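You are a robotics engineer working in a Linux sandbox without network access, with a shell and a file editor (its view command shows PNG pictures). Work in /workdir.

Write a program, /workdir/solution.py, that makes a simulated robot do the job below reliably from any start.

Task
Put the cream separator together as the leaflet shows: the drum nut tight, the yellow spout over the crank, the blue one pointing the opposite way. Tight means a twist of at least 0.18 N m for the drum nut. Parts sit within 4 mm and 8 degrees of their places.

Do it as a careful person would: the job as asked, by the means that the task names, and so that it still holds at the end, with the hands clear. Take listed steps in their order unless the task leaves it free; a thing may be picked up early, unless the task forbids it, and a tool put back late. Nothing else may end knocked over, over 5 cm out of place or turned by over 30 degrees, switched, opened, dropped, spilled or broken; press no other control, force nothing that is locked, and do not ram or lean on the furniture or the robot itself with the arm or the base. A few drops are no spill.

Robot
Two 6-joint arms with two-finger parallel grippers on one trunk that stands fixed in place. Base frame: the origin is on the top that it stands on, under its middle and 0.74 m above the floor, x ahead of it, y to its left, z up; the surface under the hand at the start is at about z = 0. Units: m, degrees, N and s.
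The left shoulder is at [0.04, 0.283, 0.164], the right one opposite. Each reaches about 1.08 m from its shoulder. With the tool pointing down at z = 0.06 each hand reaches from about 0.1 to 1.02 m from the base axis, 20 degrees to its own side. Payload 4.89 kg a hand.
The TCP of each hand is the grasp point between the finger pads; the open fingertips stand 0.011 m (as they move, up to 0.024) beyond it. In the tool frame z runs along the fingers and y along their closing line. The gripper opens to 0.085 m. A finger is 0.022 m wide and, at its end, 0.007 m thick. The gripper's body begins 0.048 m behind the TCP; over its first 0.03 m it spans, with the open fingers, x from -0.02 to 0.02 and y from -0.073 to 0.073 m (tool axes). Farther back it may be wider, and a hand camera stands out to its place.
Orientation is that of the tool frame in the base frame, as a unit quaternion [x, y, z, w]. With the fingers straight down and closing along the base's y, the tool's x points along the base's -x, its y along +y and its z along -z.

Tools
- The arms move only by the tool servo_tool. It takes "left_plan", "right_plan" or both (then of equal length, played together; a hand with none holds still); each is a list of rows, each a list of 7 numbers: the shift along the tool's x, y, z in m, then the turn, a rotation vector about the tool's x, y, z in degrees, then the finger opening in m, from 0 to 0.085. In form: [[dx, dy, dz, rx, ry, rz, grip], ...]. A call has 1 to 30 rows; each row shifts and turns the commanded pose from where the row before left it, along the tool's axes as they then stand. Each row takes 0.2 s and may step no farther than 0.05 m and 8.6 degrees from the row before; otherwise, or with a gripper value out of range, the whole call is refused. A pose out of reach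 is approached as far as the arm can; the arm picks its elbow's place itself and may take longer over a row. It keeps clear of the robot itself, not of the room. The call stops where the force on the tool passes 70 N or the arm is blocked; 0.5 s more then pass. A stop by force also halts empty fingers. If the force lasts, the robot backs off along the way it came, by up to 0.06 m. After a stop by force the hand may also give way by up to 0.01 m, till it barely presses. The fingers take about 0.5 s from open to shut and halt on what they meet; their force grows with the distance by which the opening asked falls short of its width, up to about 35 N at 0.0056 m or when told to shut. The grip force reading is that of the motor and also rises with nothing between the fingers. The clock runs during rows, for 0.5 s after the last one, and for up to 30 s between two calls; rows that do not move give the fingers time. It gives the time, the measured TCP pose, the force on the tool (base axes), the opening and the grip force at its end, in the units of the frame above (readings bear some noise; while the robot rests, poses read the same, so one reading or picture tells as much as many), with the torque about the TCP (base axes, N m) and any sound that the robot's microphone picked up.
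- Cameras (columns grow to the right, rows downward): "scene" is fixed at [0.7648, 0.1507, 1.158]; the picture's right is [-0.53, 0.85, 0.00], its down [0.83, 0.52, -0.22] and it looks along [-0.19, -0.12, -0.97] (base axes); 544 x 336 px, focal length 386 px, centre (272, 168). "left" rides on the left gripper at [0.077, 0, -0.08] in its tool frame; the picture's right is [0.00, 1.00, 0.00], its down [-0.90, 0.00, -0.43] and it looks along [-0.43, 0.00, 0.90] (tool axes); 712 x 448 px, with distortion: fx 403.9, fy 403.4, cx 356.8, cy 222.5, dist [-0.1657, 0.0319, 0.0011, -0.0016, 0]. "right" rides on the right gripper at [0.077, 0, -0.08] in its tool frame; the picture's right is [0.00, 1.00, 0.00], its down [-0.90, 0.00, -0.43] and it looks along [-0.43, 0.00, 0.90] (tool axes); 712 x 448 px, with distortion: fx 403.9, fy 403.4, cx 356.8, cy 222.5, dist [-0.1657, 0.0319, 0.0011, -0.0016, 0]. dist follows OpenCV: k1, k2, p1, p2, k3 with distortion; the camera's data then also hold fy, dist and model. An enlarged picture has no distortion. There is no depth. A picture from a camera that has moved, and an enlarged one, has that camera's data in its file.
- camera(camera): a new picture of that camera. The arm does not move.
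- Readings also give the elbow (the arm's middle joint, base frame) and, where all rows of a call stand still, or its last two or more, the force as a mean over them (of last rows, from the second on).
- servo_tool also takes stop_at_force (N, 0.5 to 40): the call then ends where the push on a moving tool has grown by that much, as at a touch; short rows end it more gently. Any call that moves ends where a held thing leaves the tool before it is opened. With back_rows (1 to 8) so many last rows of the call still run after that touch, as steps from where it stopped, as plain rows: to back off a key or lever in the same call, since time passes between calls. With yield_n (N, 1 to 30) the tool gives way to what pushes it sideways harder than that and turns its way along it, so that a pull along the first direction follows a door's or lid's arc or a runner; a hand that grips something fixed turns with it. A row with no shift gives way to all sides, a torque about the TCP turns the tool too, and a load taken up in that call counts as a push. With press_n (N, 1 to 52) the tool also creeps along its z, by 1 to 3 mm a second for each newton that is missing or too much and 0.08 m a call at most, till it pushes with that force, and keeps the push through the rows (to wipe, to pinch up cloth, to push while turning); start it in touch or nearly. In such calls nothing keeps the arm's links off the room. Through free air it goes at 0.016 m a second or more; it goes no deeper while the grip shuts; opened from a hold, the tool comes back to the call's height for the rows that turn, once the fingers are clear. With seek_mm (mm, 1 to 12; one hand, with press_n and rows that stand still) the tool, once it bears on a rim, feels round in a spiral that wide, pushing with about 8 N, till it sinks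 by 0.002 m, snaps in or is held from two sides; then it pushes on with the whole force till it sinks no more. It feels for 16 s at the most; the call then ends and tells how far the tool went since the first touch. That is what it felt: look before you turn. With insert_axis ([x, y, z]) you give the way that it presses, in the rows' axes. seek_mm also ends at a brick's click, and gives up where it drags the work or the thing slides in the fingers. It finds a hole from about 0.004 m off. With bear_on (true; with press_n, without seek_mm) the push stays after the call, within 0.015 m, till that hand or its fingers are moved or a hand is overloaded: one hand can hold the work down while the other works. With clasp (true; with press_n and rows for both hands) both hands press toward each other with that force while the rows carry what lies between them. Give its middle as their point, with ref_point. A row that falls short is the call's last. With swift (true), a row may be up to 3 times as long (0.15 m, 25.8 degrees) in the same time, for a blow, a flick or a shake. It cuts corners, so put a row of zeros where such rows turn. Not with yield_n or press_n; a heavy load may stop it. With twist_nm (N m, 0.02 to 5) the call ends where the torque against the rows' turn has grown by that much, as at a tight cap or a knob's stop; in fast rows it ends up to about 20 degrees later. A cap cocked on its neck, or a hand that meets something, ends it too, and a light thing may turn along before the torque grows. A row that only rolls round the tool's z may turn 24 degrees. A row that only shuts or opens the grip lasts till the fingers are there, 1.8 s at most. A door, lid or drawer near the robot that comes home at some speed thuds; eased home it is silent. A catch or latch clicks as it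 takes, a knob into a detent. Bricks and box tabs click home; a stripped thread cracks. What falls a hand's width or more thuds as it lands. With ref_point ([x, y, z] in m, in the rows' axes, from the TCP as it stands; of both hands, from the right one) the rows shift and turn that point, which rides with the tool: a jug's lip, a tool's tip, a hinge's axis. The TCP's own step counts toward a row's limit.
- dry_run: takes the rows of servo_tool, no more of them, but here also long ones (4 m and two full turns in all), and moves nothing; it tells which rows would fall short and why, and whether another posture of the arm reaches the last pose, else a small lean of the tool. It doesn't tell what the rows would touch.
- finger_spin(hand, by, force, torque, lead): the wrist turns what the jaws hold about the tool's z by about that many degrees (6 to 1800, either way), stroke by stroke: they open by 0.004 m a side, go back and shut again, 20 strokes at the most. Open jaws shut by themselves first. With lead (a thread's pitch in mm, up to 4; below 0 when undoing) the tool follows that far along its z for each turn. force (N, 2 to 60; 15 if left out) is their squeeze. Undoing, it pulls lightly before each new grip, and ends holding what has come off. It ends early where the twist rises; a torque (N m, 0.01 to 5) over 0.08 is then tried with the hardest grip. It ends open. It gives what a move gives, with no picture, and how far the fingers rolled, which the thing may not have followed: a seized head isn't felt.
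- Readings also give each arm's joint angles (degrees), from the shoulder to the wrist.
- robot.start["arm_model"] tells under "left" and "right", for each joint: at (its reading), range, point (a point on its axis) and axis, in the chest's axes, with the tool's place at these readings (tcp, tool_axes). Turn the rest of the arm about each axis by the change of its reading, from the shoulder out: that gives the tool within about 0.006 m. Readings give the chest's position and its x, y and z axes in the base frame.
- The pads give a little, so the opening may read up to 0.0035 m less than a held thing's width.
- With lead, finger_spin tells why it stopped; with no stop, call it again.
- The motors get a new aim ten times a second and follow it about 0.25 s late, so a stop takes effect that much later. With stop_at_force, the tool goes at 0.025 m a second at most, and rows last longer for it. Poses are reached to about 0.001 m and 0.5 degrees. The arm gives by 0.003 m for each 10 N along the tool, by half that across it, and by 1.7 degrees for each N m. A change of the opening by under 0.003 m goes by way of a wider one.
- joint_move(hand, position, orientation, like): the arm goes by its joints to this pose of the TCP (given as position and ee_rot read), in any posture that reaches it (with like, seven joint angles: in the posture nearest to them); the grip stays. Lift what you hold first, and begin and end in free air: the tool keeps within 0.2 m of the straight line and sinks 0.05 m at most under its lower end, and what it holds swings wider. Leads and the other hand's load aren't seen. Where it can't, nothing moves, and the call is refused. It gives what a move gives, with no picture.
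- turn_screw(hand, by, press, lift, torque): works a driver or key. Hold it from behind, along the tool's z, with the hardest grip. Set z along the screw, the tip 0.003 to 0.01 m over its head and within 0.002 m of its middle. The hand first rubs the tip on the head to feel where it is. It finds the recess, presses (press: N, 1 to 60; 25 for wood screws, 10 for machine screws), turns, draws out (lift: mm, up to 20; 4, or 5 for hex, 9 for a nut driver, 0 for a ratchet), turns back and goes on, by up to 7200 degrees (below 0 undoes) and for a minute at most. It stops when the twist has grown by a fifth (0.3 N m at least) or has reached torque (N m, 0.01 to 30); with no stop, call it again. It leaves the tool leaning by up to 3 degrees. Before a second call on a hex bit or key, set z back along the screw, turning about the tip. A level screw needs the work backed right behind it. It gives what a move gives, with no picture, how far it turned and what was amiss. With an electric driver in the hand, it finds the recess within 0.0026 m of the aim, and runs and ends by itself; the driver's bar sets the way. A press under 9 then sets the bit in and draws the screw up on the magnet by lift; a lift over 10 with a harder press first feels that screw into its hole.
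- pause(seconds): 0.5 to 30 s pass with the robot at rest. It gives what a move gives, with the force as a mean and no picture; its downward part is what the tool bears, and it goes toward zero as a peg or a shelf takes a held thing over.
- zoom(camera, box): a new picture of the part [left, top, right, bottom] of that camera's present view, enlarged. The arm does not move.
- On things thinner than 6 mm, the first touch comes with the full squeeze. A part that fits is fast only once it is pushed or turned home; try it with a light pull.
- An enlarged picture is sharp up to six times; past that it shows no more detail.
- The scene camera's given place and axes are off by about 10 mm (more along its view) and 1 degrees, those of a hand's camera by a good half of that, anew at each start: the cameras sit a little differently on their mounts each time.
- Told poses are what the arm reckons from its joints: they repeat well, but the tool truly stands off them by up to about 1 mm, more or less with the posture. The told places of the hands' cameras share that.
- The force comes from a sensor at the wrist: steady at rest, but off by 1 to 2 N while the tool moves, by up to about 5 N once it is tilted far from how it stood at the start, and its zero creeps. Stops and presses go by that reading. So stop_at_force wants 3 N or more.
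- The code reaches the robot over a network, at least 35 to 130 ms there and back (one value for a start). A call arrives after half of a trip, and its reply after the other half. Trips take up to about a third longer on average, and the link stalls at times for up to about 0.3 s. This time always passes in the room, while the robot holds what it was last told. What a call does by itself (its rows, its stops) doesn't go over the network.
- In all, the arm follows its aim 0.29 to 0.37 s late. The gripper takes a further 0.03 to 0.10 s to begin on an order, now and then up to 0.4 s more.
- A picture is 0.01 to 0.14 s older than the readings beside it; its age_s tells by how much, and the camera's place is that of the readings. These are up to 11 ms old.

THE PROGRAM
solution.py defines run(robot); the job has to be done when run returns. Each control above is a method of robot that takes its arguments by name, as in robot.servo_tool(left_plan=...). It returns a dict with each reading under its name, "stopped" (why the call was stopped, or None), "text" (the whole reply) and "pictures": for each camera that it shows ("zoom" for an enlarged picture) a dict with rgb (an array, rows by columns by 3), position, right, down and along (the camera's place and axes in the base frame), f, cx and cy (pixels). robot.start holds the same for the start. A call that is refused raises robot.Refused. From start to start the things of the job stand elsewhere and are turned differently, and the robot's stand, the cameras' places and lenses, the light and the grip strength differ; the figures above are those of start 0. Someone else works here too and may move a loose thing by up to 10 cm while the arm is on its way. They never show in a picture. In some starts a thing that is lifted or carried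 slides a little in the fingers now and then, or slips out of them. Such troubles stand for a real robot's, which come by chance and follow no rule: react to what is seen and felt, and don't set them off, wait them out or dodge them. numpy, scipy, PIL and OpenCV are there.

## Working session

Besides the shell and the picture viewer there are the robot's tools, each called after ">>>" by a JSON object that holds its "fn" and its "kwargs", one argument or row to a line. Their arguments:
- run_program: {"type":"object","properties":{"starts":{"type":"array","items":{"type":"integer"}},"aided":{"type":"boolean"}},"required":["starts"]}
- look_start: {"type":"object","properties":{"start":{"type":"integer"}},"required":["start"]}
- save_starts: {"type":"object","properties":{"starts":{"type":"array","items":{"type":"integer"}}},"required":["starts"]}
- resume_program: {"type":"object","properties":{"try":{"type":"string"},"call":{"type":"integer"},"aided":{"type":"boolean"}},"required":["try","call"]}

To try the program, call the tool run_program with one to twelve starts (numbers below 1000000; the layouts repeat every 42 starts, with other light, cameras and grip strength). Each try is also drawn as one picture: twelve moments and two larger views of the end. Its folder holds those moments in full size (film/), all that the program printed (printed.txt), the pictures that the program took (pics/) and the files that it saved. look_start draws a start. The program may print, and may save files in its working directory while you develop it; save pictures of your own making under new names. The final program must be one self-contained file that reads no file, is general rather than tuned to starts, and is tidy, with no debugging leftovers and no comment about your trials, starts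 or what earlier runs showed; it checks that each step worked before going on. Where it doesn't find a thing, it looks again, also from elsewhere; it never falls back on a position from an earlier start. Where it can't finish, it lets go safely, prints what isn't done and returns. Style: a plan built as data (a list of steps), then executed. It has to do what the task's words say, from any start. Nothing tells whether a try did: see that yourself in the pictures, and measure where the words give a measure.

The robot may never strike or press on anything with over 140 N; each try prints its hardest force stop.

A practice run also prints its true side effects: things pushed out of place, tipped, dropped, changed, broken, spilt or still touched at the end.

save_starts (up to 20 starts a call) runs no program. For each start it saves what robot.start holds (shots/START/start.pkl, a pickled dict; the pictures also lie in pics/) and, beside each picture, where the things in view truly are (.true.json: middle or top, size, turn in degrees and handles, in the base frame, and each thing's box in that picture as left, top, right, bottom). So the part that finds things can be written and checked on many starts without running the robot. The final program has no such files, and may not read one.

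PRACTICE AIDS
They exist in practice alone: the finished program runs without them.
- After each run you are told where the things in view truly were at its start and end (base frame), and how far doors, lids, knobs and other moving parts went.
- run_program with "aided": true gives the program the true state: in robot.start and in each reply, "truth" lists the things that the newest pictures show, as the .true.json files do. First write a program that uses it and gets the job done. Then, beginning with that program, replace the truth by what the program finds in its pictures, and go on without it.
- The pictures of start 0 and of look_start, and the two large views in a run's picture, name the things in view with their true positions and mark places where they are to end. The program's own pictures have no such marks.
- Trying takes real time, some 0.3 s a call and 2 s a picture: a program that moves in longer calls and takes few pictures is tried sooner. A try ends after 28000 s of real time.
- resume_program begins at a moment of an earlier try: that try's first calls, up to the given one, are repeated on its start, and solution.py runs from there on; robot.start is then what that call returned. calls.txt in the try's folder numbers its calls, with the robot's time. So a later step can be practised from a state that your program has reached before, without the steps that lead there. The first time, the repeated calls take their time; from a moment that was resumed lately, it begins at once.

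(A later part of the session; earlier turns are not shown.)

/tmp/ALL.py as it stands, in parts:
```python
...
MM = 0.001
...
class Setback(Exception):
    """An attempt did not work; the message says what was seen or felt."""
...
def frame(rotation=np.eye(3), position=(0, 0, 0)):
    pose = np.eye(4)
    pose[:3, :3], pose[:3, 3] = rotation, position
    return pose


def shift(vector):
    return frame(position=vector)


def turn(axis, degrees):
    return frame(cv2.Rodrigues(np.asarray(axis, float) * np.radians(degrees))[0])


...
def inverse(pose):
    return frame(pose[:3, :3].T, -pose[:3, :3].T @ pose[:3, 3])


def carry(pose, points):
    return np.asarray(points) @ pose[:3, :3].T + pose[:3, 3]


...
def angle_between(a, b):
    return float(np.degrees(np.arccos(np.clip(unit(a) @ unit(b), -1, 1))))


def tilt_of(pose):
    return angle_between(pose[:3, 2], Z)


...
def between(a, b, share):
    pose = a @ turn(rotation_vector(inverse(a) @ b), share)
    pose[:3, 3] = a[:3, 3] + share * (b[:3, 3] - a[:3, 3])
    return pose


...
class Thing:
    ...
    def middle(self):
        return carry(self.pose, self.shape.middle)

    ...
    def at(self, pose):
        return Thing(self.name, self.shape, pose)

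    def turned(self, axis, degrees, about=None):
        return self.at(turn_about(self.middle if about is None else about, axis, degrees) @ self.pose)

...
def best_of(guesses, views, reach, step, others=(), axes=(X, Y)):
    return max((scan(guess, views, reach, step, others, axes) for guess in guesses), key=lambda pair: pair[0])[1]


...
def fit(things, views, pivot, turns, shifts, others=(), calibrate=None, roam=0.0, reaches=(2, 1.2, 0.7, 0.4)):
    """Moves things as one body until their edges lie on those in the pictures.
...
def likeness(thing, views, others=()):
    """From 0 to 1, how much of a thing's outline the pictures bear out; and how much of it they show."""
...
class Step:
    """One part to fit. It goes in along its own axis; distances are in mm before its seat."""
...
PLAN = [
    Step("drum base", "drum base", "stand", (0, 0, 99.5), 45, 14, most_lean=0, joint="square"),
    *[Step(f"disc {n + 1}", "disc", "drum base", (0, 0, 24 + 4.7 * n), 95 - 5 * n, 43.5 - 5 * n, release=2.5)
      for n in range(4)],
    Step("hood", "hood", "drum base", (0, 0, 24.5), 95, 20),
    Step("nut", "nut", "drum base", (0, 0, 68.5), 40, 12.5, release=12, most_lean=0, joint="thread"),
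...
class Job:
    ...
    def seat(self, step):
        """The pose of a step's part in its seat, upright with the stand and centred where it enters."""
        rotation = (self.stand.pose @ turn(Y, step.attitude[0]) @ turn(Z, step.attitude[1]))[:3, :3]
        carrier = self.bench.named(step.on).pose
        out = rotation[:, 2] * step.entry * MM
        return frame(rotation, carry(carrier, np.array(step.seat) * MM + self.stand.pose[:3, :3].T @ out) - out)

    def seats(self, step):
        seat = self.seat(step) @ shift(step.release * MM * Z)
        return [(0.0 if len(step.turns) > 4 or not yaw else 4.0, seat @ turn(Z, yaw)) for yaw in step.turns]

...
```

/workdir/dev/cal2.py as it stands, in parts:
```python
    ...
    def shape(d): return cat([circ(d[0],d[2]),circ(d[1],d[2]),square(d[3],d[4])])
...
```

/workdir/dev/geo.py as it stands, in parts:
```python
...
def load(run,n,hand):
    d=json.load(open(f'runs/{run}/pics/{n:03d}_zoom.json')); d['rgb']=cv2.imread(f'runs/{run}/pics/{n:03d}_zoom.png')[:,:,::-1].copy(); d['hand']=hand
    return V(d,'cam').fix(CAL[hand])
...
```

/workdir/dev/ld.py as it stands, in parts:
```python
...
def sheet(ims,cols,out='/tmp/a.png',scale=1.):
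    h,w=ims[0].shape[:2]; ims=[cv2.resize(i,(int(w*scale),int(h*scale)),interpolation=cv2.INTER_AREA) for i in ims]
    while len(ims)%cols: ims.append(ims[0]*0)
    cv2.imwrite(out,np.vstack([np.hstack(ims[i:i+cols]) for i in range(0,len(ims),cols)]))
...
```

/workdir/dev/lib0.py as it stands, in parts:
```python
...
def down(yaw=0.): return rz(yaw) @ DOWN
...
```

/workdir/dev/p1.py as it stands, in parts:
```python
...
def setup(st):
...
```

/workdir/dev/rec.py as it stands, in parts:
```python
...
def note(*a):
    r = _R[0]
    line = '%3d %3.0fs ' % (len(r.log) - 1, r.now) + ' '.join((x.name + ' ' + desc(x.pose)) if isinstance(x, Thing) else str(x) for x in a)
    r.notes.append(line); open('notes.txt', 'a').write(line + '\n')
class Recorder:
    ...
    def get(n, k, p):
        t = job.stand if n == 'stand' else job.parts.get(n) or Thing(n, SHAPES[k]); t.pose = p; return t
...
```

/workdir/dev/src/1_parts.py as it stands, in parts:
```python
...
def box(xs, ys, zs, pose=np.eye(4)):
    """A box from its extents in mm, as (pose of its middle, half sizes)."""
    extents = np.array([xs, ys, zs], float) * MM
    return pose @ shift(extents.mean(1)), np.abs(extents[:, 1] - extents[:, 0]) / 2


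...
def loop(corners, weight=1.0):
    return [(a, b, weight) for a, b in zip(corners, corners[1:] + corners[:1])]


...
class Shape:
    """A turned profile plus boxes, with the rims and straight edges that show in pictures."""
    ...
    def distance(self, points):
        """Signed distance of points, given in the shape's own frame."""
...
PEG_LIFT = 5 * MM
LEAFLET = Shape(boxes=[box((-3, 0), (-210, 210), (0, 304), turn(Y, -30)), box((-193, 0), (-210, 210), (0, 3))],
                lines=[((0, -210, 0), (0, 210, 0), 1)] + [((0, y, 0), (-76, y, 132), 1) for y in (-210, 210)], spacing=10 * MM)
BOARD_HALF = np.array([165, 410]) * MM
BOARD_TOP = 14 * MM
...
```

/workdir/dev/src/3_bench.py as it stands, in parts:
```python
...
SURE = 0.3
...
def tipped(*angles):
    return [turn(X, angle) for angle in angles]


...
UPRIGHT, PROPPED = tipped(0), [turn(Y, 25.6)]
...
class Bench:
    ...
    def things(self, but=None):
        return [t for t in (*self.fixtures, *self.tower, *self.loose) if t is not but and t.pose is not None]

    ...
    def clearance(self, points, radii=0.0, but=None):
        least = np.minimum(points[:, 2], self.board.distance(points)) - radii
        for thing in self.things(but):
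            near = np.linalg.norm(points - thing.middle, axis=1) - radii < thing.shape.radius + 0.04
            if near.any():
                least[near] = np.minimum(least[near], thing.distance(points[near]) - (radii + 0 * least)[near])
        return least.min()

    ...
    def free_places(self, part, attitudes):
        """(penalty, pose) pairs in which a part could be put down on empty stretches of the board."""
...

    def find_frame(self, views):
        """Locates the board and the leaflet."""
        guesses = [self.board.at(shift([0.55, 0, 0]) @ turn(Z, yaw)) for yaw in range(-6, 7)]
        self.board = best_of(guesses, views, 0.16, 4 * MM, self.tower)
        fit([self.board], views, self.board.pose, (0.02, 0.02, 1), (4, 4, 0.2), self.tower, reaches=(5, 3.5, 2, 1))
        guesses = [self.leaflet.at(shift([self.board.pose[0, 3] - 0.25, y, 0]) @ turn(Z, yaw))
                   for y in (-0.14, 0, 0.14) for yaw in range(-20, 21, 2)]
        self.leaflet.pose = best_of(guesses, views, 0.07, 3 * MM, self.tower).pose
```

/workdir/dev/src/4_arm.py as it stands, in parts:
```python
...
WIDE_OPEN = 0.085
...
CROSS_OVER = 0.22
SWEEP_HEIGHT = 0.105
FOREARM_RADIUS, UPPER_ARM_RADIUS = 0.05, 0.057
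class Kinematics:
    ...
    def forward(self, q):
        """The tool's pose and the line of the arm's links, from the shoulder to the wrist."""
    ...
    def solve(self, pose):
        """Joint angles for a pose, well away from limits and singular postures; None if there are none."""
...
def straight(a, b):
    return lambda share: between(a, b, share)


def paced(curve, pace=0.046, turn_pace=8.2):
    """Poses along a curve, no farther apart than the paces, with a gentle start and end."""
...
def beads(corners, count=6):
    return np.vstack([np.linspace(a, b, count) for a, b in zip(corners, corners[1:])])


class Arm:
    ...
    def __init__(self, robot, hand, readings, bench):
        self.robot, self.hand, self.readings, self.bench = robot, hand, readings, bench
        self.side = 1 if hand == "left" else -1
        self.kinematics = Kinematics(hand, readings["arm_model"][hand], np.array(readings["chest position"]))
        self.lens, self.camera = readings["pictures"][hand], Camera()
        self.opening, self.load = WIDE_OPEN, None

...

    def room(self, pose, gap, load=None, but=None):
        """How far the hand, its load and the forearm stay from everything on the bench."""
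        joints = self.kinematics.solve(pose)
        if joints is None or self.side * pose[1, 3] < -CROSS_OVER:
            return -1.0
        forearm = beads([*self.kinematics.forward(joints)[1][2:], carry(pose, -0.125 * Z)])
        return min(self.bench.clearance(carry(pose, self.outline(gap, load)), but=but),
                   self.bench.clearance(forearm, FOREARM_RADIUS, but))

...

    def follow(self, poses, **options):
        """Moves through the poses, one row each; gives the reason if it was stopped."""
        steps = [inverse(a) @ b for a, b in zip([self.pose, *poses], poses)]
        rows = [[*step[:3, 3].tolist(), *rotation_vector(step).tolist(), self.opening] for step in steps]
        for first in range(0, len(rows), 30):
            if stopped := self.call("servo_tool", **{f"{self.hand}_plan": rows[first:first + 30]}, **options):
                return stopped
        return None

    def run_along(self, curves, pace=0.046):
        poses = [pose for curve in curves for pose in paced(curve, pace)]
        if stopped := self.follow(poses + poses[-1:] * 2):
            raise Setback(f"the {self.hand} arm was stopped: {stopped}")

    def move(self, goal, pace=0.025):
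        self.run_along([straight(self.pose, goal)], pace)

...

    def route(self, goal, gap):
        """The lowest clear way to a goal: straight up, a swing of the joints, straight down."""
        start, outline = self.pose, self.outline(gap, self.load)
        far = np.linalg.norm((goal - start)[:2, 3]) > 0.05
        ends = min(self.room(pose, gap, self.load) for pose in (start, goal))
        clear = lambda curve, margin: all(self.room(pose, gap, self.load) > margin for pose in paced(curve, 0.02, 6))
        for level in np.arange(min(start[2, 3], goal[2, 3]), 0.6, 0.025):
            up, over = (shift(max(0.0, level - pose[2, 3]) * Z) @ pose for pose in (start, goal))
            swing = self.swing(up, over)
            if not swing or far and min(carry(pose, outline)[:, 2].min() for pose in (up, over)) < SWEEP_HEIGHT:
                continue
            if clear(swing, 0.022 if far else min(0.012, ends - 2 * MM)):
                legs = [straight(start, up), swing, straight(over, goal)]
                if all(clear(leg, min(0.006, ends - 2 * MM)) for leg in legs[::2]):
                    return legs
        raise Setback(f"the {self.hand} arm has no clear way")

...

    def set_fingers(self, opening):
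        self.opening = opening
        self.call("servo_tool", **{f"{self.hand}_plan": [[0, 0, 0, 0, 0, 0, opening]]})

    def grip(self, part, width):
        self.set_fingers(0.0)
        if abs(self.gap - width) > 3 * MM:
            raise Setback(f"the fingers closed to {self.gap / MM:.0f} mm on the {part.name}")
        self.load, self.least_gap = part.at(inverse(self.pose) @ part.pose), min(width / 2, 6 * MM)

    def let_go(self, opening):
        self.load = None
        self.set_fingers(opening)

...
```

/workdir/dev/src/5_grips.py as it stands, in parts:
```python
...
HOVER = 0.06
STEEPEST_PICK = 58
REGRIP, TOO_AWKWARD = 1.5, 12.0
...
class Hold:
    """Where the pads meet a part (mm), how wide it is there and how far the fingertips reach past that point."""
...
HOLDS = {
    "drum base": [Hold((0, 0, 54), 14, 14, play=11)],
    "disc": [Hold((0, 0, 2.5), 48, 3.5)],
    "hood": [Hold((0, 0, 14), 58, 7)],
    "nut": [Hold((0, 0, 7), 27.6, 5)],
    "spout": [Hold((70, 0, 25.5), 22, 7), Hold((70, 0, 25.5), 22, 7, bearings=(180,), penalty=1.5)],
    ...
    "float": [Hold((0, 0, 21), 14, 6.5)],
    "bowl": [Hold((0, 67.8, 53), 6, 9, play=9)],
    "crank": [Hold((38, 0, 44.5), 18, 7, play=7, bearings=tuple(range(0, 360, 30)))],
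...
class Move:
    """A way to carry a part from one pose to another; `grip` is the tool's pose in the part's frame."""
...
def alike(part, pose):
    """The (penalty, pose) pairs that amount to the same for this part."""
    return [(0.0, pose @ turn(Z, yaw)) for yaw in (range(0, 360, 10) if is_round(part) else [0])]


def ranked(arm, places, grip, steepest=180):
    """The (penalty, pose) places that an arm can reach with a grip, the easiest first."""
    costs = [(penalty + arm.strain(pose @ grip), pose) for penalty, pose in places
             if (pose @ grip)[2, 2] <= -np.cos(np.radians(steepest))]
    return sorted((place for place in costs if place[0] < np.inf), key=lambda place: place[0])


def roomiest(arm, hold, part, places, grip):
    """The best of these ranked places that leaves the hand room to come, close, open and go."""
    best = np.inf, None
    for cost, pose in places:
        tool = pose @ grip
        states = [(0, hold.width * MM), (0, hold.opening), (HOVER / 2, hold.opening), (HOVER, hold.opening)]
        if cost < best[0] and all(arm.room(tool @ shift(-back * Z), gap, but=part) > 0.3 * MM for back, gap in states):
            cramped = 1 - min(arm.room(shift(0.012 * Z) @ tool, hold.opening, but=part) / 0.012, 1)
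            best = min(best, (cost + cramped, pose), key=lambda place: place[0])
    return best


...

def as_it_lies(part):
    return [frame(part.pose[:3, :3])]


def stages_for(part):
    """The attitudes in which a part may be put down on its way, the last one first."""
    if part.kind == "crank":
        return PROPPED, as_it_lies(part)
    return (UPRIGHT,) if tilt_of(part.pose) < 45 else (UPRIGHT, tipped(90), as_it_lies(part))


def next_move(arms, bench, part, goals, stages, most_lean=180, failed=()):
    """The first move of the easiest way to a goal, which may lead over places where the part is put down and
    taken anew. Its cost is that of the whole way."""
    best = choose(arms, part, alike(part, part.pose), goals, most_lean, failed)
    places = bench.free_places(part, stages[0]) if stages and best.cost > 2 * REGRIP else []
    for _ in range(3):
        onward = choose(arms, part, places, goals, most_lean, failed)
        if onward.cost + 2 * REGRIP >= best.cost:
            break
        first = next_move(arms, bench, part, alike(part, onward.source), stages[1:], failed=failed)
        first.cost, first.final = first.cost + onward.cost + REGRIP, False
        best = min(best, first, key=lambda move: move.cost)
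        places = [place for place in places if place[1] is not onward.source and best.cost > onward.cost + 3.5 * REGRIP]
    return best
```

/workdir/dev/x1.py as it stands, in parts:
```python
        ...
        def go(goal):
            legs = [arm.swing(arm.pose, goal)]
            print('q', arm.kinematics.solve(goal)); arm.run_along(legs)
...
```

View /tmp/a.png

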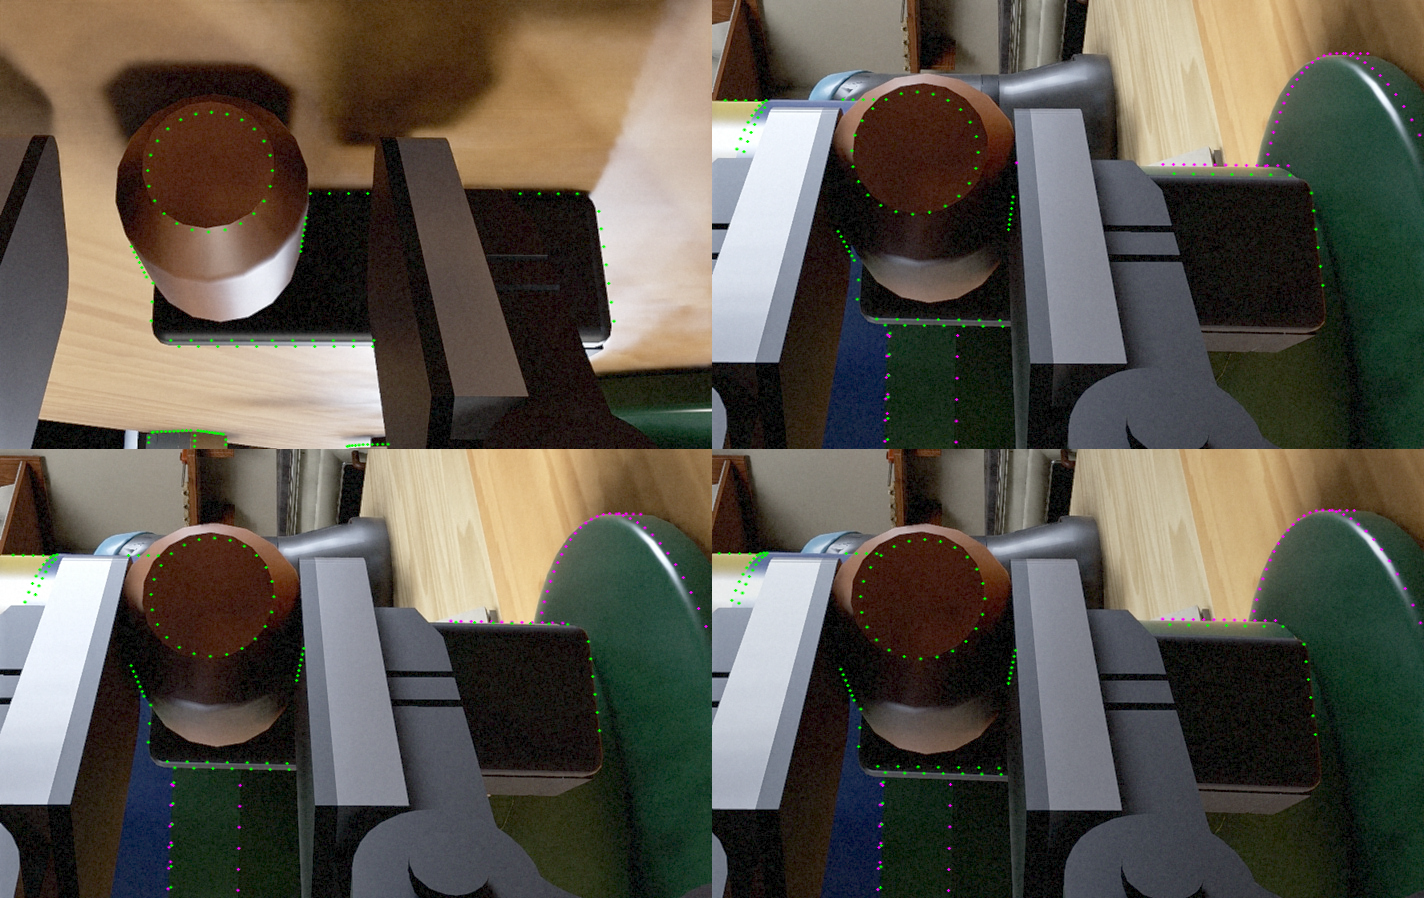

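```bash
cd /workdir; cat dev/v.py | head -30; python3 - <<'E'
import pickle
S=pickle.load(open('/workdir/runs/005_start0/shots.pkl','rb'))
print(type(S)); 
print([ (k if not isinstance(k,dict) else k.get('name',list(k))) for k in S][:80])
E
```

```text
import pickle,sys; sys.path.append('dev'); from mont import mont
S=pickle.load(open(sys.argv[1],'rb'))
idx=eval(sys.argv[2])
mont([S[i]['rgb'][:,:,::-1] for i in idx],int(sys.argv[3]),'pics/a.png',float(sys.argv[4]))
<class 'list'>
[['position', 'right', 'down', 'along', 'f', 'cx', 'cy', 'age_s', 'rgb', 'tag', 'hand', 'box', 'poses', 'gap', 'truth', 'keys'], ['position', 'right', 'down', 'along', 'f', 'cx', 'cy', 'age_s', 'rgb', 'tag', 'hand', 'box', 'poses', 'gap', 'truth', 'keys'], ['position', 'right', 'down', 'along', 'f', 'cx', 'cy', 'age_s', 'rgb', 'tag', 'hand', 'box', 'poses', 'gap', 'truth', 'keys'], ['position', 'right', 'down', 'along', 'f', 'cx', 'cy', 'age_s', 'rgb', 'tag', 'hand', 'box', 'poses', 'gap', 'truth', 'keys'], ['position', 'right', 'down', 'along', 'f', 'cx', 'cy', 'age_s', 'rgb', 'tag', 'hand', 'box', 'poses', 'gap', 'truth', 'keys'], ['position', 'right', 'down', 'along', 'f', 'cx', 'cy', 'age_s', 'rgb', 'tag', 'hand', 'box', 'poses', 'gap', 'truth', 'keys'], ['position', 'right', 'down', 'along', 'f', 'cx', 'cy', 'age_s', 'rgb', 'tag', 'hand', 'box', 'poses', 'gap', 'truth', 'keys'], ['position', 'right', 'down', 'along', 'f', 'cx', 'cy', 'age_s', 'rgb', 'tag', 'hand', 'box', 'poses', 'gap', 'truth', 'keys'], ['position', 'right', 'down', 'along', 'f', 'cx', 'cy', 'age_s', 'rgb', 'tag', 'hand', 'box', 'poses', 'gap', 'truth', 'keys'], ['position', 'right', 'down', 'along', 'f', 'cx', 'cy', 'age_s', 'rgb', 'tag', 'hand', 'box', 'poses', 'gap', 'truth', 'keys'], ['position', 'right', 'down', 'along',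 'f', 'cx', 'cy', 'age_s', 'rgb', 'tag', 'hand', 'box', 'poses', 'gap', 'truth', 'keys'], ['position', 'right', 'down', 'along', 'f', 'cx', 'cy', 'age_s', 'rgb', 'tag', 'hand', 'box', 'poses', 'gap', 'truth', 'keys'], ['position', 'right', 'down', 'along', 'f', 'cx', 'cy', 'age_s', 'rgb', 'tag', 'hand', 'box', 'poses', 'gap', 'truth', 'keys'], ['position', 'right', 'down', 'along', 'f', 'cx', 'cy', 'age_s', 'rgb', 'tag', 'hand', 'box', 'poses', 'gap', 'truth', 'keys'], ['position', 'right', 'down', 'along', 'f', 'cx', 'cy', 'age_s', 'rgb', 'tag', 'hand', 'box', 'poses', 'gap', 'truth', 'keys'], ['position', 'right', 'down', 'along', 'f', 'cx', 'cy', 'age_s', 'rgb', 'tag', 'hand', 'box', 'poses', 'gap', 'truth', 'keys'], ['position', 'right', 'down', 'along', 'f', 'cx', 'cy', 'age_s', 'rgb', 'tag', 'hand', 'box', 'poses', 'gap', 'truth', 'keys'], ['position', 'right', 'down', 'along', 'f', 'cx', 'cy', 'age_s', 'rgb', 'tag', 'hand', 'box', 'poses', 'gap', 'truth', 'keys'], ['position', 'right', 'down', 'along', 'f', 'cx', 'cy', 'age_s', 'rgb', 'tag', 'hand', 'box', 'poses', 'gap', 'truth', 'keys'], ['position', 'right', 'down', 'along', 'f', 'cx', 'cy', 'age_s', 'rgb', 'tag', 'hand', 'box', 'poses', 'gap', 'truth', 'keys'], ['position', 'right', 'down', 'along', 'f', 'cx', 'cy', 'age_s', 'rgb', 'tag', 'hand', 'box', 'poses', 'gap', 'truth', 'keys'], ['position', 'right', 'down', 'along', 'f', 'cx', 'cy', 'age_s', 'rgb', 'tag', 'hand', 'box', 'poses', 'gap', 'truth', 'keys'], ['position', 'right', 'down', 'along', 'f', 'cx', 'cy', 'age_s', 'rgb', 'tag', 'hand', 'box', 'poses', 'gap', 'truth', 'keys'], ['position', 'right', 'down', 'along', 'f', 'cx', 'cy', 'age_s', 'rgb', 'tag', 'hand', 'box', 'poses', 'gap', 'truth', 'keys'], ['position', 'right', 'down', 'along', 'f', 'cx',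 'cy', 'age_s', 'rgb', 'tag', 'hand', 'box', 'poses', 'gap', 'truth', 'keys'], ['position', 'right', 'down', 'along', 'f', 'cx', 'cy', 'age_s', 'rgb', 'tag', 'hand', 'box', 'poses', 'gap', 'truth', 'keys'], ['position', 'right', 'down', 'along', 'f', 'cx', 'cy', 'age_s', 'rgb', 'tag', 'hand', 'box', 'poses', 'gap', 'truth', 'keys'], ['position', 'right', 'down', 'along', 'f', 'cx', 'cy', 'age_s', 'rgb', 'tag', 'hand', 'box', 'poses', 'gap', 'truth', 'keys'], ['position', 'right', 'down', 'along', 'f', 'cx', 'cy', 'age_s', 'rgb', 'tag', 'hand', 'box', 'poses', 'gap', 'truth', 'keys'], ['position', 'right', 'down', 'along', 'f', 'cx', 'cy', 'age_s', 'rgb', 'tag', 'hand', 'box', 'poses', 'gap', 'truth', 'keys'], ['position', 'right', 'down', 'along', 'f', 'cx', 'cy', 'age_s', 'rgb', 'tag', 'hand', 'box', 'poses', 'gap', 'truth', 'keys'], ['position', 'right', 'down', 'along', 'f', 'cx', 'cy', 'age_s', 'rgb', 'tag', 'hand', 'box', 'poses', 'gap', 'truth', 'keys'], ['position', 'right', 'down', 'along', 'f', 'cx', 'cy', 'age_s', 'rgb', 'tag', 'hand', 'box', 'poses', 'gap', 'truth', 'keys'], ['position', 'right', 'down', 'along', 'f', 'cx', 'cy', 'age_s', 'rgb', 'tag', 'hand', 'box', 'poses', 'gap', 'truth', 'keys'], ['position', 'right', 'down', 'along', 'f', 'cx', 'cy', 'age_s', 'rgb', 'tag', 'hand', 'box', 'poses', 'gap', 'truth', 'keys'], ['position', 'right', 'down', 'along', 'f', 'cx', 'cy', 'age_s', 'rgb', 'tag', 'hand', 'box', 'poses', 'gap', 'truth', 'keys'], ['position', 'right', 'down', 'along', 'f', 'cx', 'cy', 'age_s', 'rgb', 'tag', 'hand', 'box', 'poses', 'gap', 'truth', 'keys'], ['position', 'right', 'down', 'along', 'f', 'cx', 'cy', 'age_s', 'rgb', 'tag', 'hand', 'box', 'poses', 'gap', 'truth', 'keys'], ['position', 'right', 'down', 'along', 'f', 'cx', 'cy', 'age_s',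 'rgb', 'tag', 'hand', 'box', 'poses', 'gap', 'truth', 'keys'], ['position', 'right', 'down', 'along', 'f', 'cx', 'cy', 'age_s', 'rgb', 'tag', 'hand', 'box', 'poses', 'gap', 'truth', 'keys'], ['position', 'right', 'down', 'along', 'f', 'cx', 'cy', 'age_s', 'rgb', 'tag', 'hand', 'box', 'poses', 'gap', 'truth', 'keys'], ['position', 'right', 'down', 'along', 'f', 'cx', 'cy', 'age_s', 'rgb', 'tag', 'hand', 'box', 'poses', 'gap', 'truth', 'keys'], ['position', 'right', 'down', 'along', 'f', 'cx', 'cy', 'age_s', 'rgb', 'tag', 'hand', 'box', 'poses', 'gap', 'truth', 'keys'], ['position', 'right', 'down', 'along', 'f', 'cx', 'cy', 'age_s', 'rgb', 'tag', 'hand', 'box', 'poses', 'gap', 'truth', 'keys'], ['position', 'right', 'down', 'along', 'f', 'cx', 'cy', 'age_s', 'rgb', 'tag', 'hand', 'box', 'poses', 'gap', 'truth', 'keys'], ['position', 'right', 'down', 'along', 'f', 'cx', 'cy', 'age_s', 'rgb', 'tag', 'hand', 'box', 'poses', 'gap', 'truth', 'keys'], ['position', 'right', 'down', 'along', 'f', 'cx', 'cy', 'age_s', 'rgb', 'tag', 'hand', 'box', 'poses', 'gap', 'truth', 'keys'], ['position', 'right', 'down', 'along', 'f', 'cx', 'cy', 'age_s', 'rgb', 'tag', 'hand', 'box', 'poses', 'gap', 'truth', 'keys'], ['position', 'right', 'down', 'along', 'f', 'cx', 'cy', 'age_s', 'rgb', 'tag', 'hand', 'box', 'poses', 'gap', 'truth', 'keys'], ['position', 'right', 'down', 'along', 'f', 'cx', 'cy', 'age_s', 'rgb', 'tag', 'hand', 'box', 'poses', 'gap', 'truth', 'keys'], ['position', 'right', 'down', 'along', 'f', 'cx', 'cy', 'age_s', 'rgb', 'tag', 'hand', 'box', 'poses', 'gap', 'truth', 'keys'], ['position', 'right', 'down', 'along', 'f', 'cx', 'cy', 'age_s', 'rgb', 'tag', 'hand', 'box', 'poses', 'gap', 'truth', 'keys'], ['position', 'right', 'down', 'along', 'f', 'cx', 'cy', 'age_s', 'rgb', 'tag',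 'hand', 'box', 'poses', 'gap', 'truth', 'keys'], ['position', 'right', 'down', 'along', 'f', 'cx', 'cy', 'age_s', 'rgb', 'tag', 'hand', 'box', 'poses', 'gap', 'truth', 'keys'], ['position', 'right', 'down', 'along', 'f', 'cx', 'cy', 'age_s', 'rgb', 'tag', 'hand', 'box', 'poses', 'gap', 'truth', 'keys'], ['position', 'right', 'down', 'along', 'f', 'cx', 'cy', 'age_s', 'rgb', 'tag', 'hand', 'box', 'poses', 'gap', 'truth', 'keys']]
```

```bash
cd /workdir; python3 - <<'E'
exec(open('/workdir/dev/ld.py').read())
S=pickle.load(open('/workdir/runs/005_start0/shots.pkl','rb'))
print([(i,s['tag']) for i,s in enumerate(S) if 'crank' in str(s['tag']) or 'stand' in str(s['tag']) or 'shaft' in str(s['tag'])])
ims=[((s['rgb'][:,:,::-1]/255.)**.45*255).astype(np.uint8) for s in S if 'crank' in str(s['tag'])][:6]
sheet(ims,3,scale=.65)
E
```

```text
[(1, 'stand'), (2, 'stand'), (3, 'stand'), (4, 'stand'), (5, 'stand'), (6, 'stand'), (7, 'stand'), (9, 'stand'), (10, 'stand'), (11, 'stand'), (12, 'stand'), (13, 'stand'), (14, 'stand'), (15, 'stand'), (16, 'standside'), (17, 'shaft'), (18, 'standside'), (19, 'shaft'), (52, 'crank'), (53, 'crank'), (54, 'crank'), (55, 'crank own')]
```

View /tmp/a.png

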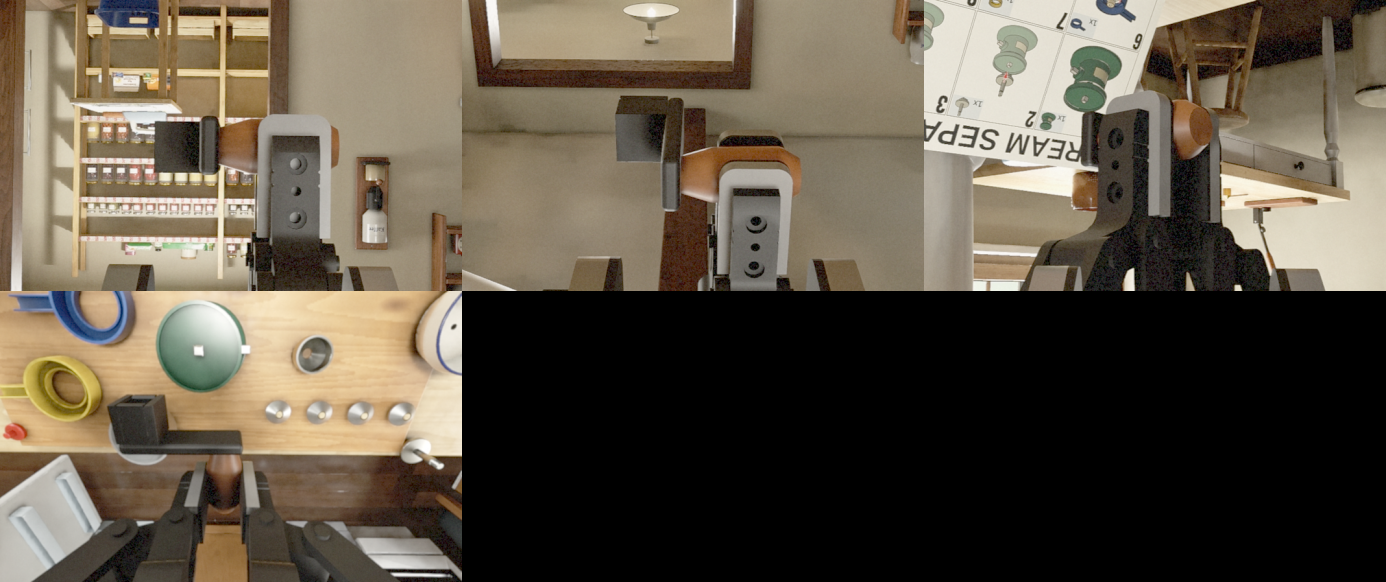

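```bash
cd /workdir; python3 - <<'E'
exec(open('/workdir/dev/ld.py').read())
S=pickle.load(open('/workdir/runs/005_start0/shots.pkl','rb'))
g=lambda i:((S[i]['rgb'][:,:,::-1]/255.)**.4*255).astype(np.uint8)
a=cv2.resize(g(55)[140:252,130:308],(712,448),interpolation=cv2.INTER_CUBIC)
sheet([a,g(17),g(19)],3,scale=.65)
E
```

```text
(no output)
```

View /tmp/a.png

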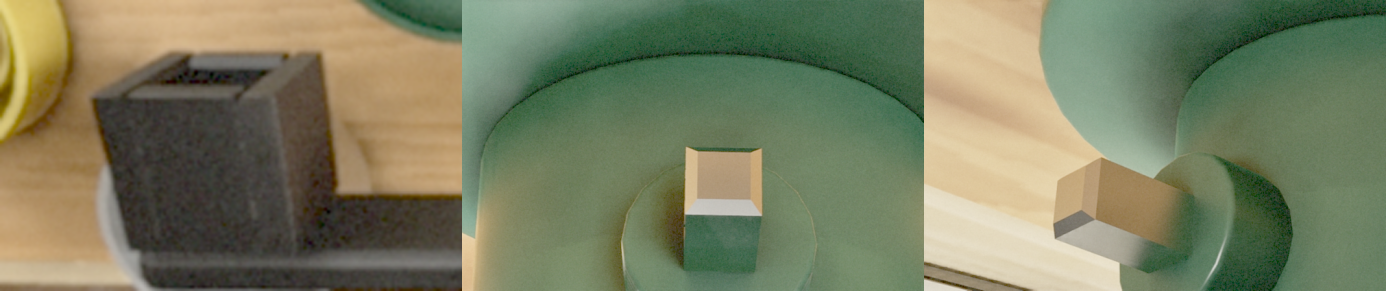

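```bash
cd /workdir
python3 - <<'E'
import json,numpy as np,cv2,glob
def ray(n,uv):
    d=json.load(open(f'/workdir/runs/011_start16/pics/{n}_left.json'))
    K=np.array([[d['f'],0,d['cx']-.5],[0,d['fy'],d['cy']-.5],[0,0,1]])
    p=cv2.undistortPoints(np.array([[uv]],float),K,np.array(d['dist']))[0,0]
    v=np.array(d['right'])*p[0]+np.array(d['down'])*p[1]+np.array(d['along'])
    return np.array(d['position']),v/np.linalg.norm(v)
for n,uvs in (('002',[(115,245),(60,297),(5,350)]),('020',[(790-712,1170-896),(750-712,1235-896),(715-712,1290-896)])):
    for uv in uvs:
        p,v=ray(n,uv); print(n,uv,(p+v*(-p[1]/v[1])).round(3))
E
ls shots/2/pics
```

```text
002 (115, 245) [-0.     0.     0.107]
002 (60, 297) [-0.019  0.     0.178]
002 (5, 350) [-0.035  0.     0.236]
020 (78, 274) [0.025 0.    0.076]
020 (38, 339) [-0.002  0.     0.142]
020 (3, 394) [-0.019  0.     0.18 ]
000_left.json
000_left.png
000_left.true.json
000_right.json
000_right.png
000_right.true.json
000_scene.json
000_scene.png
000_scene.true.json
```

View /workdir/shots/2/pics/000_scene.png

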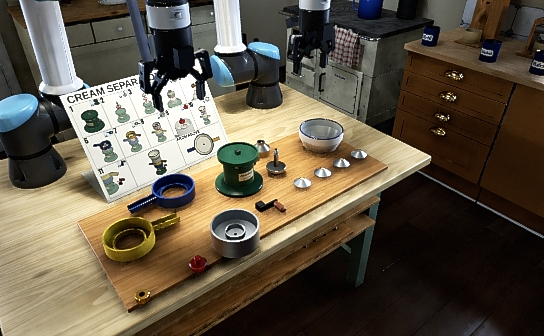

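```bash
cd /workdir; cp -r dev/src dev/src_ctx3; python3 - <<'E'
def sub(p,old,new):
    s=open(p).read(); assert s.count(old)==1,(p,old,s.count(old)); open(p,'w').write(s.replace(old,new))
def cut(p,a,b,new):
    s=open(p).read(); i=s.index(a); j=s.index(b,i) if b else len(s); open(p,'w').write(s[:i]+new+s[j:])
p='dev/src/1_parts.py'
cut(p,"LEAFLET = Shape(","BOARD_HALF =",'''LEAFLET_LEAN = turn(Y, -30)
LEAFLET = Shape(boxes=[box((-3, 0), (-210, 210), (0, 304), LEAFLET_LEAN), box((-193, -3), (-210, 210), (0, 3))],
                lines=loop([(-1, 210, 2), (-152, 210, 263.3), (-152, -210, 263.3), (-1, -210, 2)])
                + loop([(-4, 210, 3), (-193, 210, 3), (-193, -210, 3), (-4, -210, 3)], 0.5)[:3], spacing=10 * MM)
''')
p='dev/src/3_bench.py'
cut(p,"    def find_frame(",None,'''    def find_board(self, views):
        guesses = [self.board.at(shift([0.55, 0, 0]) @ turn(Z, yaw)) for yaw in range(-6, 7)]
        self.board = best_of(guesses, views, 0.16, 4 * MM, self.tower)
        fit([self.board], views, self.board.pose, (0.02, 0.02, 1), (4, 4, 0.2), self.tower, reaches=(5, 3.5, 2, 1))

    def find_leaflet(self, views, near, reach):
        """Looks for the leaflet around a pose; notes where it is and tells whether it was found."""
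        guesses = [self.leaflet.at(near).turned(Z, yaw) for yaw in range(-24, 25, 2)]
        guess = best_of(guesses, views, reach, 4 * MM)
        fit([guess], views, guess.pose, (0.02, 0.02, 2), (4, 4, 0.2), reaches=(5, 3.5, 2, 1))
        note("leaflet", guess, np.round(likeness(guess, views), 2))  #DEV
        found = likeness(guess, views)[0] > SURE
        if found:
            self.leaflet.pose = guess.pose
        return found

    def place_for_leaflet(self):
        """Midway between the upper arms and as far ahead as there is room to slide it."""
        others = np.vstack([thing.skin for thing in (self.board, *self.things(but=self.leaflet))])
        room = lambda pose: self.leaflet.at(pose).distance(others).min()
        for ahead in np.arange(0.40, 0.26, -0.01):
            place = shift(ahead * X)
            way = [between(self.leaflet.pose, place, share) for share in np.linspace(0, 1, 8)]
            if room(place) > 0.035 and all(room(pose) > min(0.015, room(way[0]) - 2 * MM) for pose in way):
                return place
        return shift(self.leaflet.pose[0, 3] * X)
''')
p='dev/src/4_arm.py'
cut(p,"    def room(self","    def follow(self",'''    def posture(self, pose):
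        """The joint angles and links for a pose that is in reach, on this arm's side and clear of the leaflet."""
        joints = self.kinematics.solve(pose)
        if joints is None or self.side * pose[1, 3] < -CROSS_OVER:
            return None, None
        links, leaflet = self.kinematics.forward(joints)[1], self.bench.leaflet
        if leaflet.pose is not None and leaflet.distance(beads(links[:2], 24)).min() < UPPER_ARM_RADIUS:
            return None, None
        return joints, links

    def room(self, pose, gap, load=None, but=None):
        """How far the hand, its load and the forearm stay from everything on the bench."""
        _, links = self.posture(pose)
        if links is None:
            return -1.0
        return min(self.bench.clearance(carry(pose, self.outline(gap, load)), but=but),
                   self.bench.clearance(beads([*links[2:], carry(pose, -0.125 * Z)]), FOREARM_RADIUS, but))

    def strain(self, pose):
        """How awkward a pose is: wrist turned far, tool leaning, hand across the middle."""
        joints = self.kinematics.solve(pose)
        if joints is None:
            return np.inf
        wrist = (joints[5] / 120) ** 2 + ((joints[4] - 90) / 65) ** 4 + (angle_between(pose[:3, 2], -Z) / 45) ** 2
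        return 0.4 * wrist + max(0.0, -self.side * pose[1, 3]) / 0.2

    def call(self, control, **arguments):
        try:
            self.readings.update(getattr(self.robot, control)(**arguments))
        except self.robot.Refused as refusal:
            raise Setback(f"a move was refused: {refusal}") from None
        note("call", control, self.readings["stopped"], self.readings[f"{self.hand}_contact_force"]) if self.readings["stopped"] and "changed by as much" not in self.readings["stopped"] else 0  #DEV
        [note("TEXT", l) for l in self.readings["text"].split("\\n") if not l.startswith(("left", "right", "chest", "time_s", "stopped", "fingers rolled", "strokes"))]  #DEV
        if self.load and self.gap < self.least_gap:
            name, self.load = self.load.name, None
            raise Setback(f"the {name} left the fingers")
        return self.readings["stopped"]

''')
sub(p,"self.opening, self.load = WIDE_OPEN, None","self.opening, self.load, self.least_gap = WIDE_OPEN, None, 0.0")
cut(p,"    def route(self","    def set_fingers",'''    def route(self, start, goal, gap):
        """The lowest clear way to a goal: straight up, a swing of the joints, straight down."""
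        outline = self.outline(gap, self.load)
        far = np.linalg.norm((goal - start)[:2, 3]) > 0.05
        ends = min(self.room(pose, gap, self.load) for pose in (start, goal))
        for level in np.arange(min(start[2, 3], goal[2, 3]), 0.6, 0.025):
            up, over = (shift(max(0.0, level - pose[2, 3]) * Z) @ pose for pose in (start, goal))
            swing = self.swing(up, over)
            if not swing or far and min(carry(pose, outline)[:, 2].min() for pose in (up, over)) < SWEEP_HEIGHT:
                continue
            if self.clear(swing, gap, 0.022 if far else min(0.012, ends - 2 * MM)):
                legs = [straight(start, up), swing, straight(over, goal)]
                if all(self.clear(leg, gap, min(0.006, ends - 2 * MM)) for leg in legs[::2]):
                    return legs
        return None

    def clear(self, curve, gap, margin):
        return all(self.room(pose, gap, self.load) > max(margin, -0.02) for pose in paced(curve, 0.02, 6))

    def travel(self, goal, opening=None):
        """Goes to a goal over everything in between, backing out first from under what is in the way."""
        gap = self.gap if opening is None else max(self.gap, opening)
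        for back in (0.0, 0.04, 0.08):
            start = self.pose @ shift(-back * Z)
            if back and not self.clear(straight(self.pose, start), gap, 0.0):
                break
            if legs := self.route(start, goal, gap):
                self.opening = self.opening if opening is None else opening
                return self.run_along([straight(self.pose, start), *legs] if back else legs)
        raise Setback(f"the {self.hand} arm has no clear way")

''')
cut(p,"    def grip(self","    def let_go",'''    def grip(self, part, width):
        self.set_fingers(0.0)
        if abs(self.gap - width) > min(3 * MM, 0.6 * width):
            raise Setback(f"the fingers closed to {self.gap / MM:.0f} mm on the {part.name}")
        self.load, self.least_gap = part.at(inverse(self.pose) @ part.pose), min(self.gap / 2, 6 * MM)

''')
p='dev/src/5_grips.py'
sub(p,'Hold((0, 67.8, 53), 6, 9, play=9)','Hold((0, 67.8, 53), 4.4, 9, play=10)')
cut(p,"def roomiest(",None,'''def as_it_lies(part):
    return [frame(part.pose[:3, :3])]


def stages_for(part):
    """The attitudes in which a part may be put down on its way, the last one first."""
    if part.kind == "crank":
        return PROPPED, as_it_lies(part)
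    return (UPRIGHT,) if tilt_of(part.pose) < 45 else (UPRIGHT, tipped(90), as_it_lies(part))


class Planner:
    """Chooses moves for one part, and shies away from grips that have failed on it."""

    def __init__(self, arms, bench, part):
        self.arms, self.bench, self.part, self.failed = arms, bench, part, []

    def roomiest(self, arm, hold, places, grip, way_in=0.0):
        """The best of these ranked places that leaves the hand room to come, close, open and go."""
        best, shut = (np.inf, None), hold.width * MM
        for cost, pose in places:
            tool = pose @ grip
            states = [(tool @ shift(-back * Z), hold.opening) for back in (0, HOVER / 2, HOVER)]
            states += [(pose @ shift(out * Z) @ grip, shut) for out in {0, way_in / 2, way_in}]
            if cost < best[0] and all(arm.room(*state, but=self.part) > 0.3 * MM for state in states):
                cramped = 1 - np.clip(arm.room(shift(0.012 * Z) @ tool, hold.opening, but=self.part) / 0.012, 0, 1)
                best = min(best, (cost + cramped, pose), key=lambda place: place[0])
        return best

    def choose(self, sources, goals, step=None):
        """The best single move from one of the sources to one of the goals, which may be the seats of a step."""
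        most_lean, way_in = (step.most_lean, step.start * MM) if step else (180, 0.0)
        candidates = []
        for arm, hold, lean in product(self.arms, HOLDS[self.part.kind], range(-170, 181, 10)):
            for bearing in hold.bearings if abs(lean) <= most_lean else ():
                grip = hold.grip(bearing, lean, 0)
                if (picks := ranked(arm, sources, grip, STEEPEST_PICK)) and (places := ranked(arm, goals, grip)):
                    penalty = hold.penalty + 0.4 * abs(np.sin(np.radians(2 * lean)))
                    penalty += sum(0.5 for move in self.failed if move.arm is arm and move.hold is hold
                                   and angle_between(move.grip[:3, 2], grip[:3, 2]) < 15)
                    candidates += [(penalty + less / hold.bite, arm, hold, hold.grip(bearing, lean, less), picks, places)
                                   for less in np.arange(0, min(hold.bite, 7), 2)]
        best, bound = Move(), lambda candidate: candidate[0] + candidate[4][0][0] + candidate[5][0][0]
        for candidate in sorted(candidates, key=bound):
            penalty, arm, hold, grip, picks, places = candidate
            if bound(candidate) >= min(best.cost, TOO_AWKWARD):
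                break
            if self.part.shape.distance(carry(grip, arm.outline((hold.width + 4) * MM, None))).min() > 0:
                setting, goal = self.roomiest(arm, hold, places, grip, way_in)
                if penalty + picks[0][0] + setting < best.cost:
                    taking, source = self.roomiest(arm, hold, picks, grip)
                    best = min(best, Move(penalty + taking + setting, arm, hold, grip, source, goal),
                               key=lambda move: move.cost)
        return best

    def next_move(self, goals, stages=(), step=None):
        """The first move of the easiest way to a goal, which may lead over places where the part is put down and
        taken anew. Its cost is that of the whole way."""
        best = self.choose(alike(self.part, self.part.pose), goals, step)
        places = self.bench.free_places(self.part, stages[0]) if stages and best.cost > 2 * REGRIP else []
        for _ in range(3):
            onward = self.choose(places, goals, step)
            if onward.cost + 2 * REGRIP >= best.cost:
                break
            first = self.next_move(alike(self.part, onward.source), stages[1:])
            first.cost, first.final = first.cost + onward.cost + REGRIP, False
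            best = min(best, first, key=lambda move: move.cost)
            places = [place for place in places if place[1] is not onward.source and best.cost > onward.cost + 3.5 * REGRIP]
        return best
''')
E
cat > dev/p3.py <<'E'
# crank options with the complete tower, for many stand yaws
exec(open('/workdir/dev/p1.py').read().split("if __name__")[0])
step=Step("crank", "crank", "shaft", (53, 0, 58.2), 80, 17.5, attitude=(90, 180), turns=(0,), most_lean=180)
for st in map(int,sys.argv[1:]):
  for psi in (90,115,65,0,25,-25,-90,-65,-115,180,155,-155):
    job=setup(st); b=job.bench; b.leaflet.pose=b.place_for_leaflet(); t0=time.time()
    job.stand.pose=shift(job.stand.pose[:3,3])@turn(Z,psi)
    for t in b.tower: t.pose=job.stand.pose
    for s in PLAN[:-1]:
        if s.on!='board':
            p=job.parts[s.part]; p.pose=job.seat(s); b.loose.remove(p); b.tower.append(p)
    p=job.parts['crank']; pl=Planner(job.arms,b,p); o=''
    for nm,att in (('flat',as_it_lies(p)),('prop',PROPPED)):
        m=pl.choose(b.free_places(p,att),job.seats(step),step)
        o+=' | %s '%nm+('-' if not m.arm else '%s %.1f at%s y%.0f d%s c%s'%(m.arm.hand[0],m.cost,m.source[:2,3],np.degrees(np.arctan2(m.source[1,0],m.source[0,0])),m.grip[:3,2].round(1),m.grip[:3,1].round(1)))
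    print(st,psi,o,'%.0fs'%(time.time()-t0),flush=True)
E
python3 dev/p3.py 8 & python3 dev/p3.py 3 > /tmp/o3; wait; cat /tmp/o3
```

```text
8 90  | flat l 3.6 at[0.49 0.21] y90 d[-0.  -0.8 -0.6] c[ 1. -0.  0.] | prop l 2.6 at[0.49 0.23] y0 d[-0.3  0.  -0.9] c[0. 1. 0.] 5s
8 115  | flat l 2.1 at[0.49 0.21] y90 d[-0.  -1.  -0.2] c[ 1. -0.  0.] | prop r 2.1 at[ 0.55 -0.34] y180 d[-0.2  0.  -1. ] c[-0. -1.  0.] 2s
8 65  | flat - | prop l 2.1 at[0.55 0.23] y180 d[-0.2  0.  -1. ] c[-0. -1.  0.] 3s
8 0  | flat r 3.0 at[ 0.49 -0.36] y90 d[-0.  -0.9 -0.3] c[ 1. -0.  0.] | prop r 3.3 at[ 0.54 -0.31] y-120 d[-0.  -0.6 -0.8] c[-1.  0.  0.] 5s
8 25  | flat r 2.4 at[ 0.49 -0.36] y90 d[-0. -1.  0.] c[ 1. -0.  0.] | prop l 4.0 at[0.54 0.2 ] y120 d[-0.4  0.2 -0.9] c[-0.5 -0.9  0. ] 3s
8 -25  | flat r 4.0 at[ 0.49 -0.36] y90 d[-0.  -0.8 -0.6] c[ 1. -0.  0.] | prop r 1.7 at[ 0.55 -0.34] y180 d[-0.2  0.  -1. ] c[-0. -1.  0.] 5s
8 -90  | flat - | prop r 2.2 at[ 0.55 -0.34] y180 d[-0.2  0.  -1. ] c[-0. -1.  0.] 4s
8 -65  | flat - | prop r 1.9 at[ 0.55 -0.34] y180 d[-0.2  0.  -1. ] c[-0. -1.  0.] 4s
8 -115  | flat - | prop r 3.2 at[ 0.49 -0.36] y30 d[-0.4  0.3 -0.9] c[0.5 0.9 0. ] 5s
8 180  | flat - | prop - 6s
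8 155  | flat l 2.4 at[0.49 0.21] y90 d[-0.  -1.   0.2] c[ 1. -0.  0.] | prop - 5s
8 -155  | flat - | prop - 6s
3 90  | flat l 3.0 at[0.49 0.21] y89 d[-0.  -0.9 -0.5] c[ 1. -0.  0.] | prop l 2.3 at[0.55 0.35] y180 d[-0.2  0.  -1. ] c[-0. -1.  0.] 4s
3 115  | flat l 1.9 at[0.49 0.21] y89 d[-0. -1.  0.] c[ 1. -0.  0.] | prop l 2.3 at[0.49 0.23] y0 d[-0.3  0.  -0.9] c[0. 1. 0.] 2s
3 65  | flat - | prop l 1.9 at[0.55 0.35] y180 d[-0.2  0.  -1. ] c[-0. -1.  0.] 2s
3 0  | flat - | prop - 3s
3 25  | flat - | prop l 3.3 at[0.55 0.34] y150 d[-0.4  0.2 -0.9] c[-0.5 -0.9  0. ] 4s
3 -25  | flat r 4.3 at[ 0.57 -0.26] y-91 d[-0.  -0.6 -0.8] c[-1.  0.  0.] | prop r 3.8 at[ 0.54 -0.19] y-90 d[-0.  -0.6 -0.8] c[-1.  0.  0.] 4s
3 -90  | flat - | prop r 2.5 at[ 0.57 -0.28] y180 d[-0.3  0.  -0.9] c[-0. -1.  0.] 5s
3 -65  | flat - | prop r 2.1 at[ 0.57 -0.28] y180 d[-0.2  0.  -1. ] c[-0. -1.  0.] 4s
3 -115  | flat - | prop r 2.0 at[ 0.51 -0.28] y0 d[-0.2  0.  -1. ] c[0. 1. 0.] 4s
3 180  | flat l 3.3 at[0.49 0.21] y89 d[-0.  -0.9  0.3] c[ 1. -0.  0.] | prop - 7s
3 155  | flat l 2.2 at[0.49 0.21] y89 d[-0. -1.  0.] c[ 1. -0.  0.] | prop - 4s
3 -155  | flat - | prop - 5s
```

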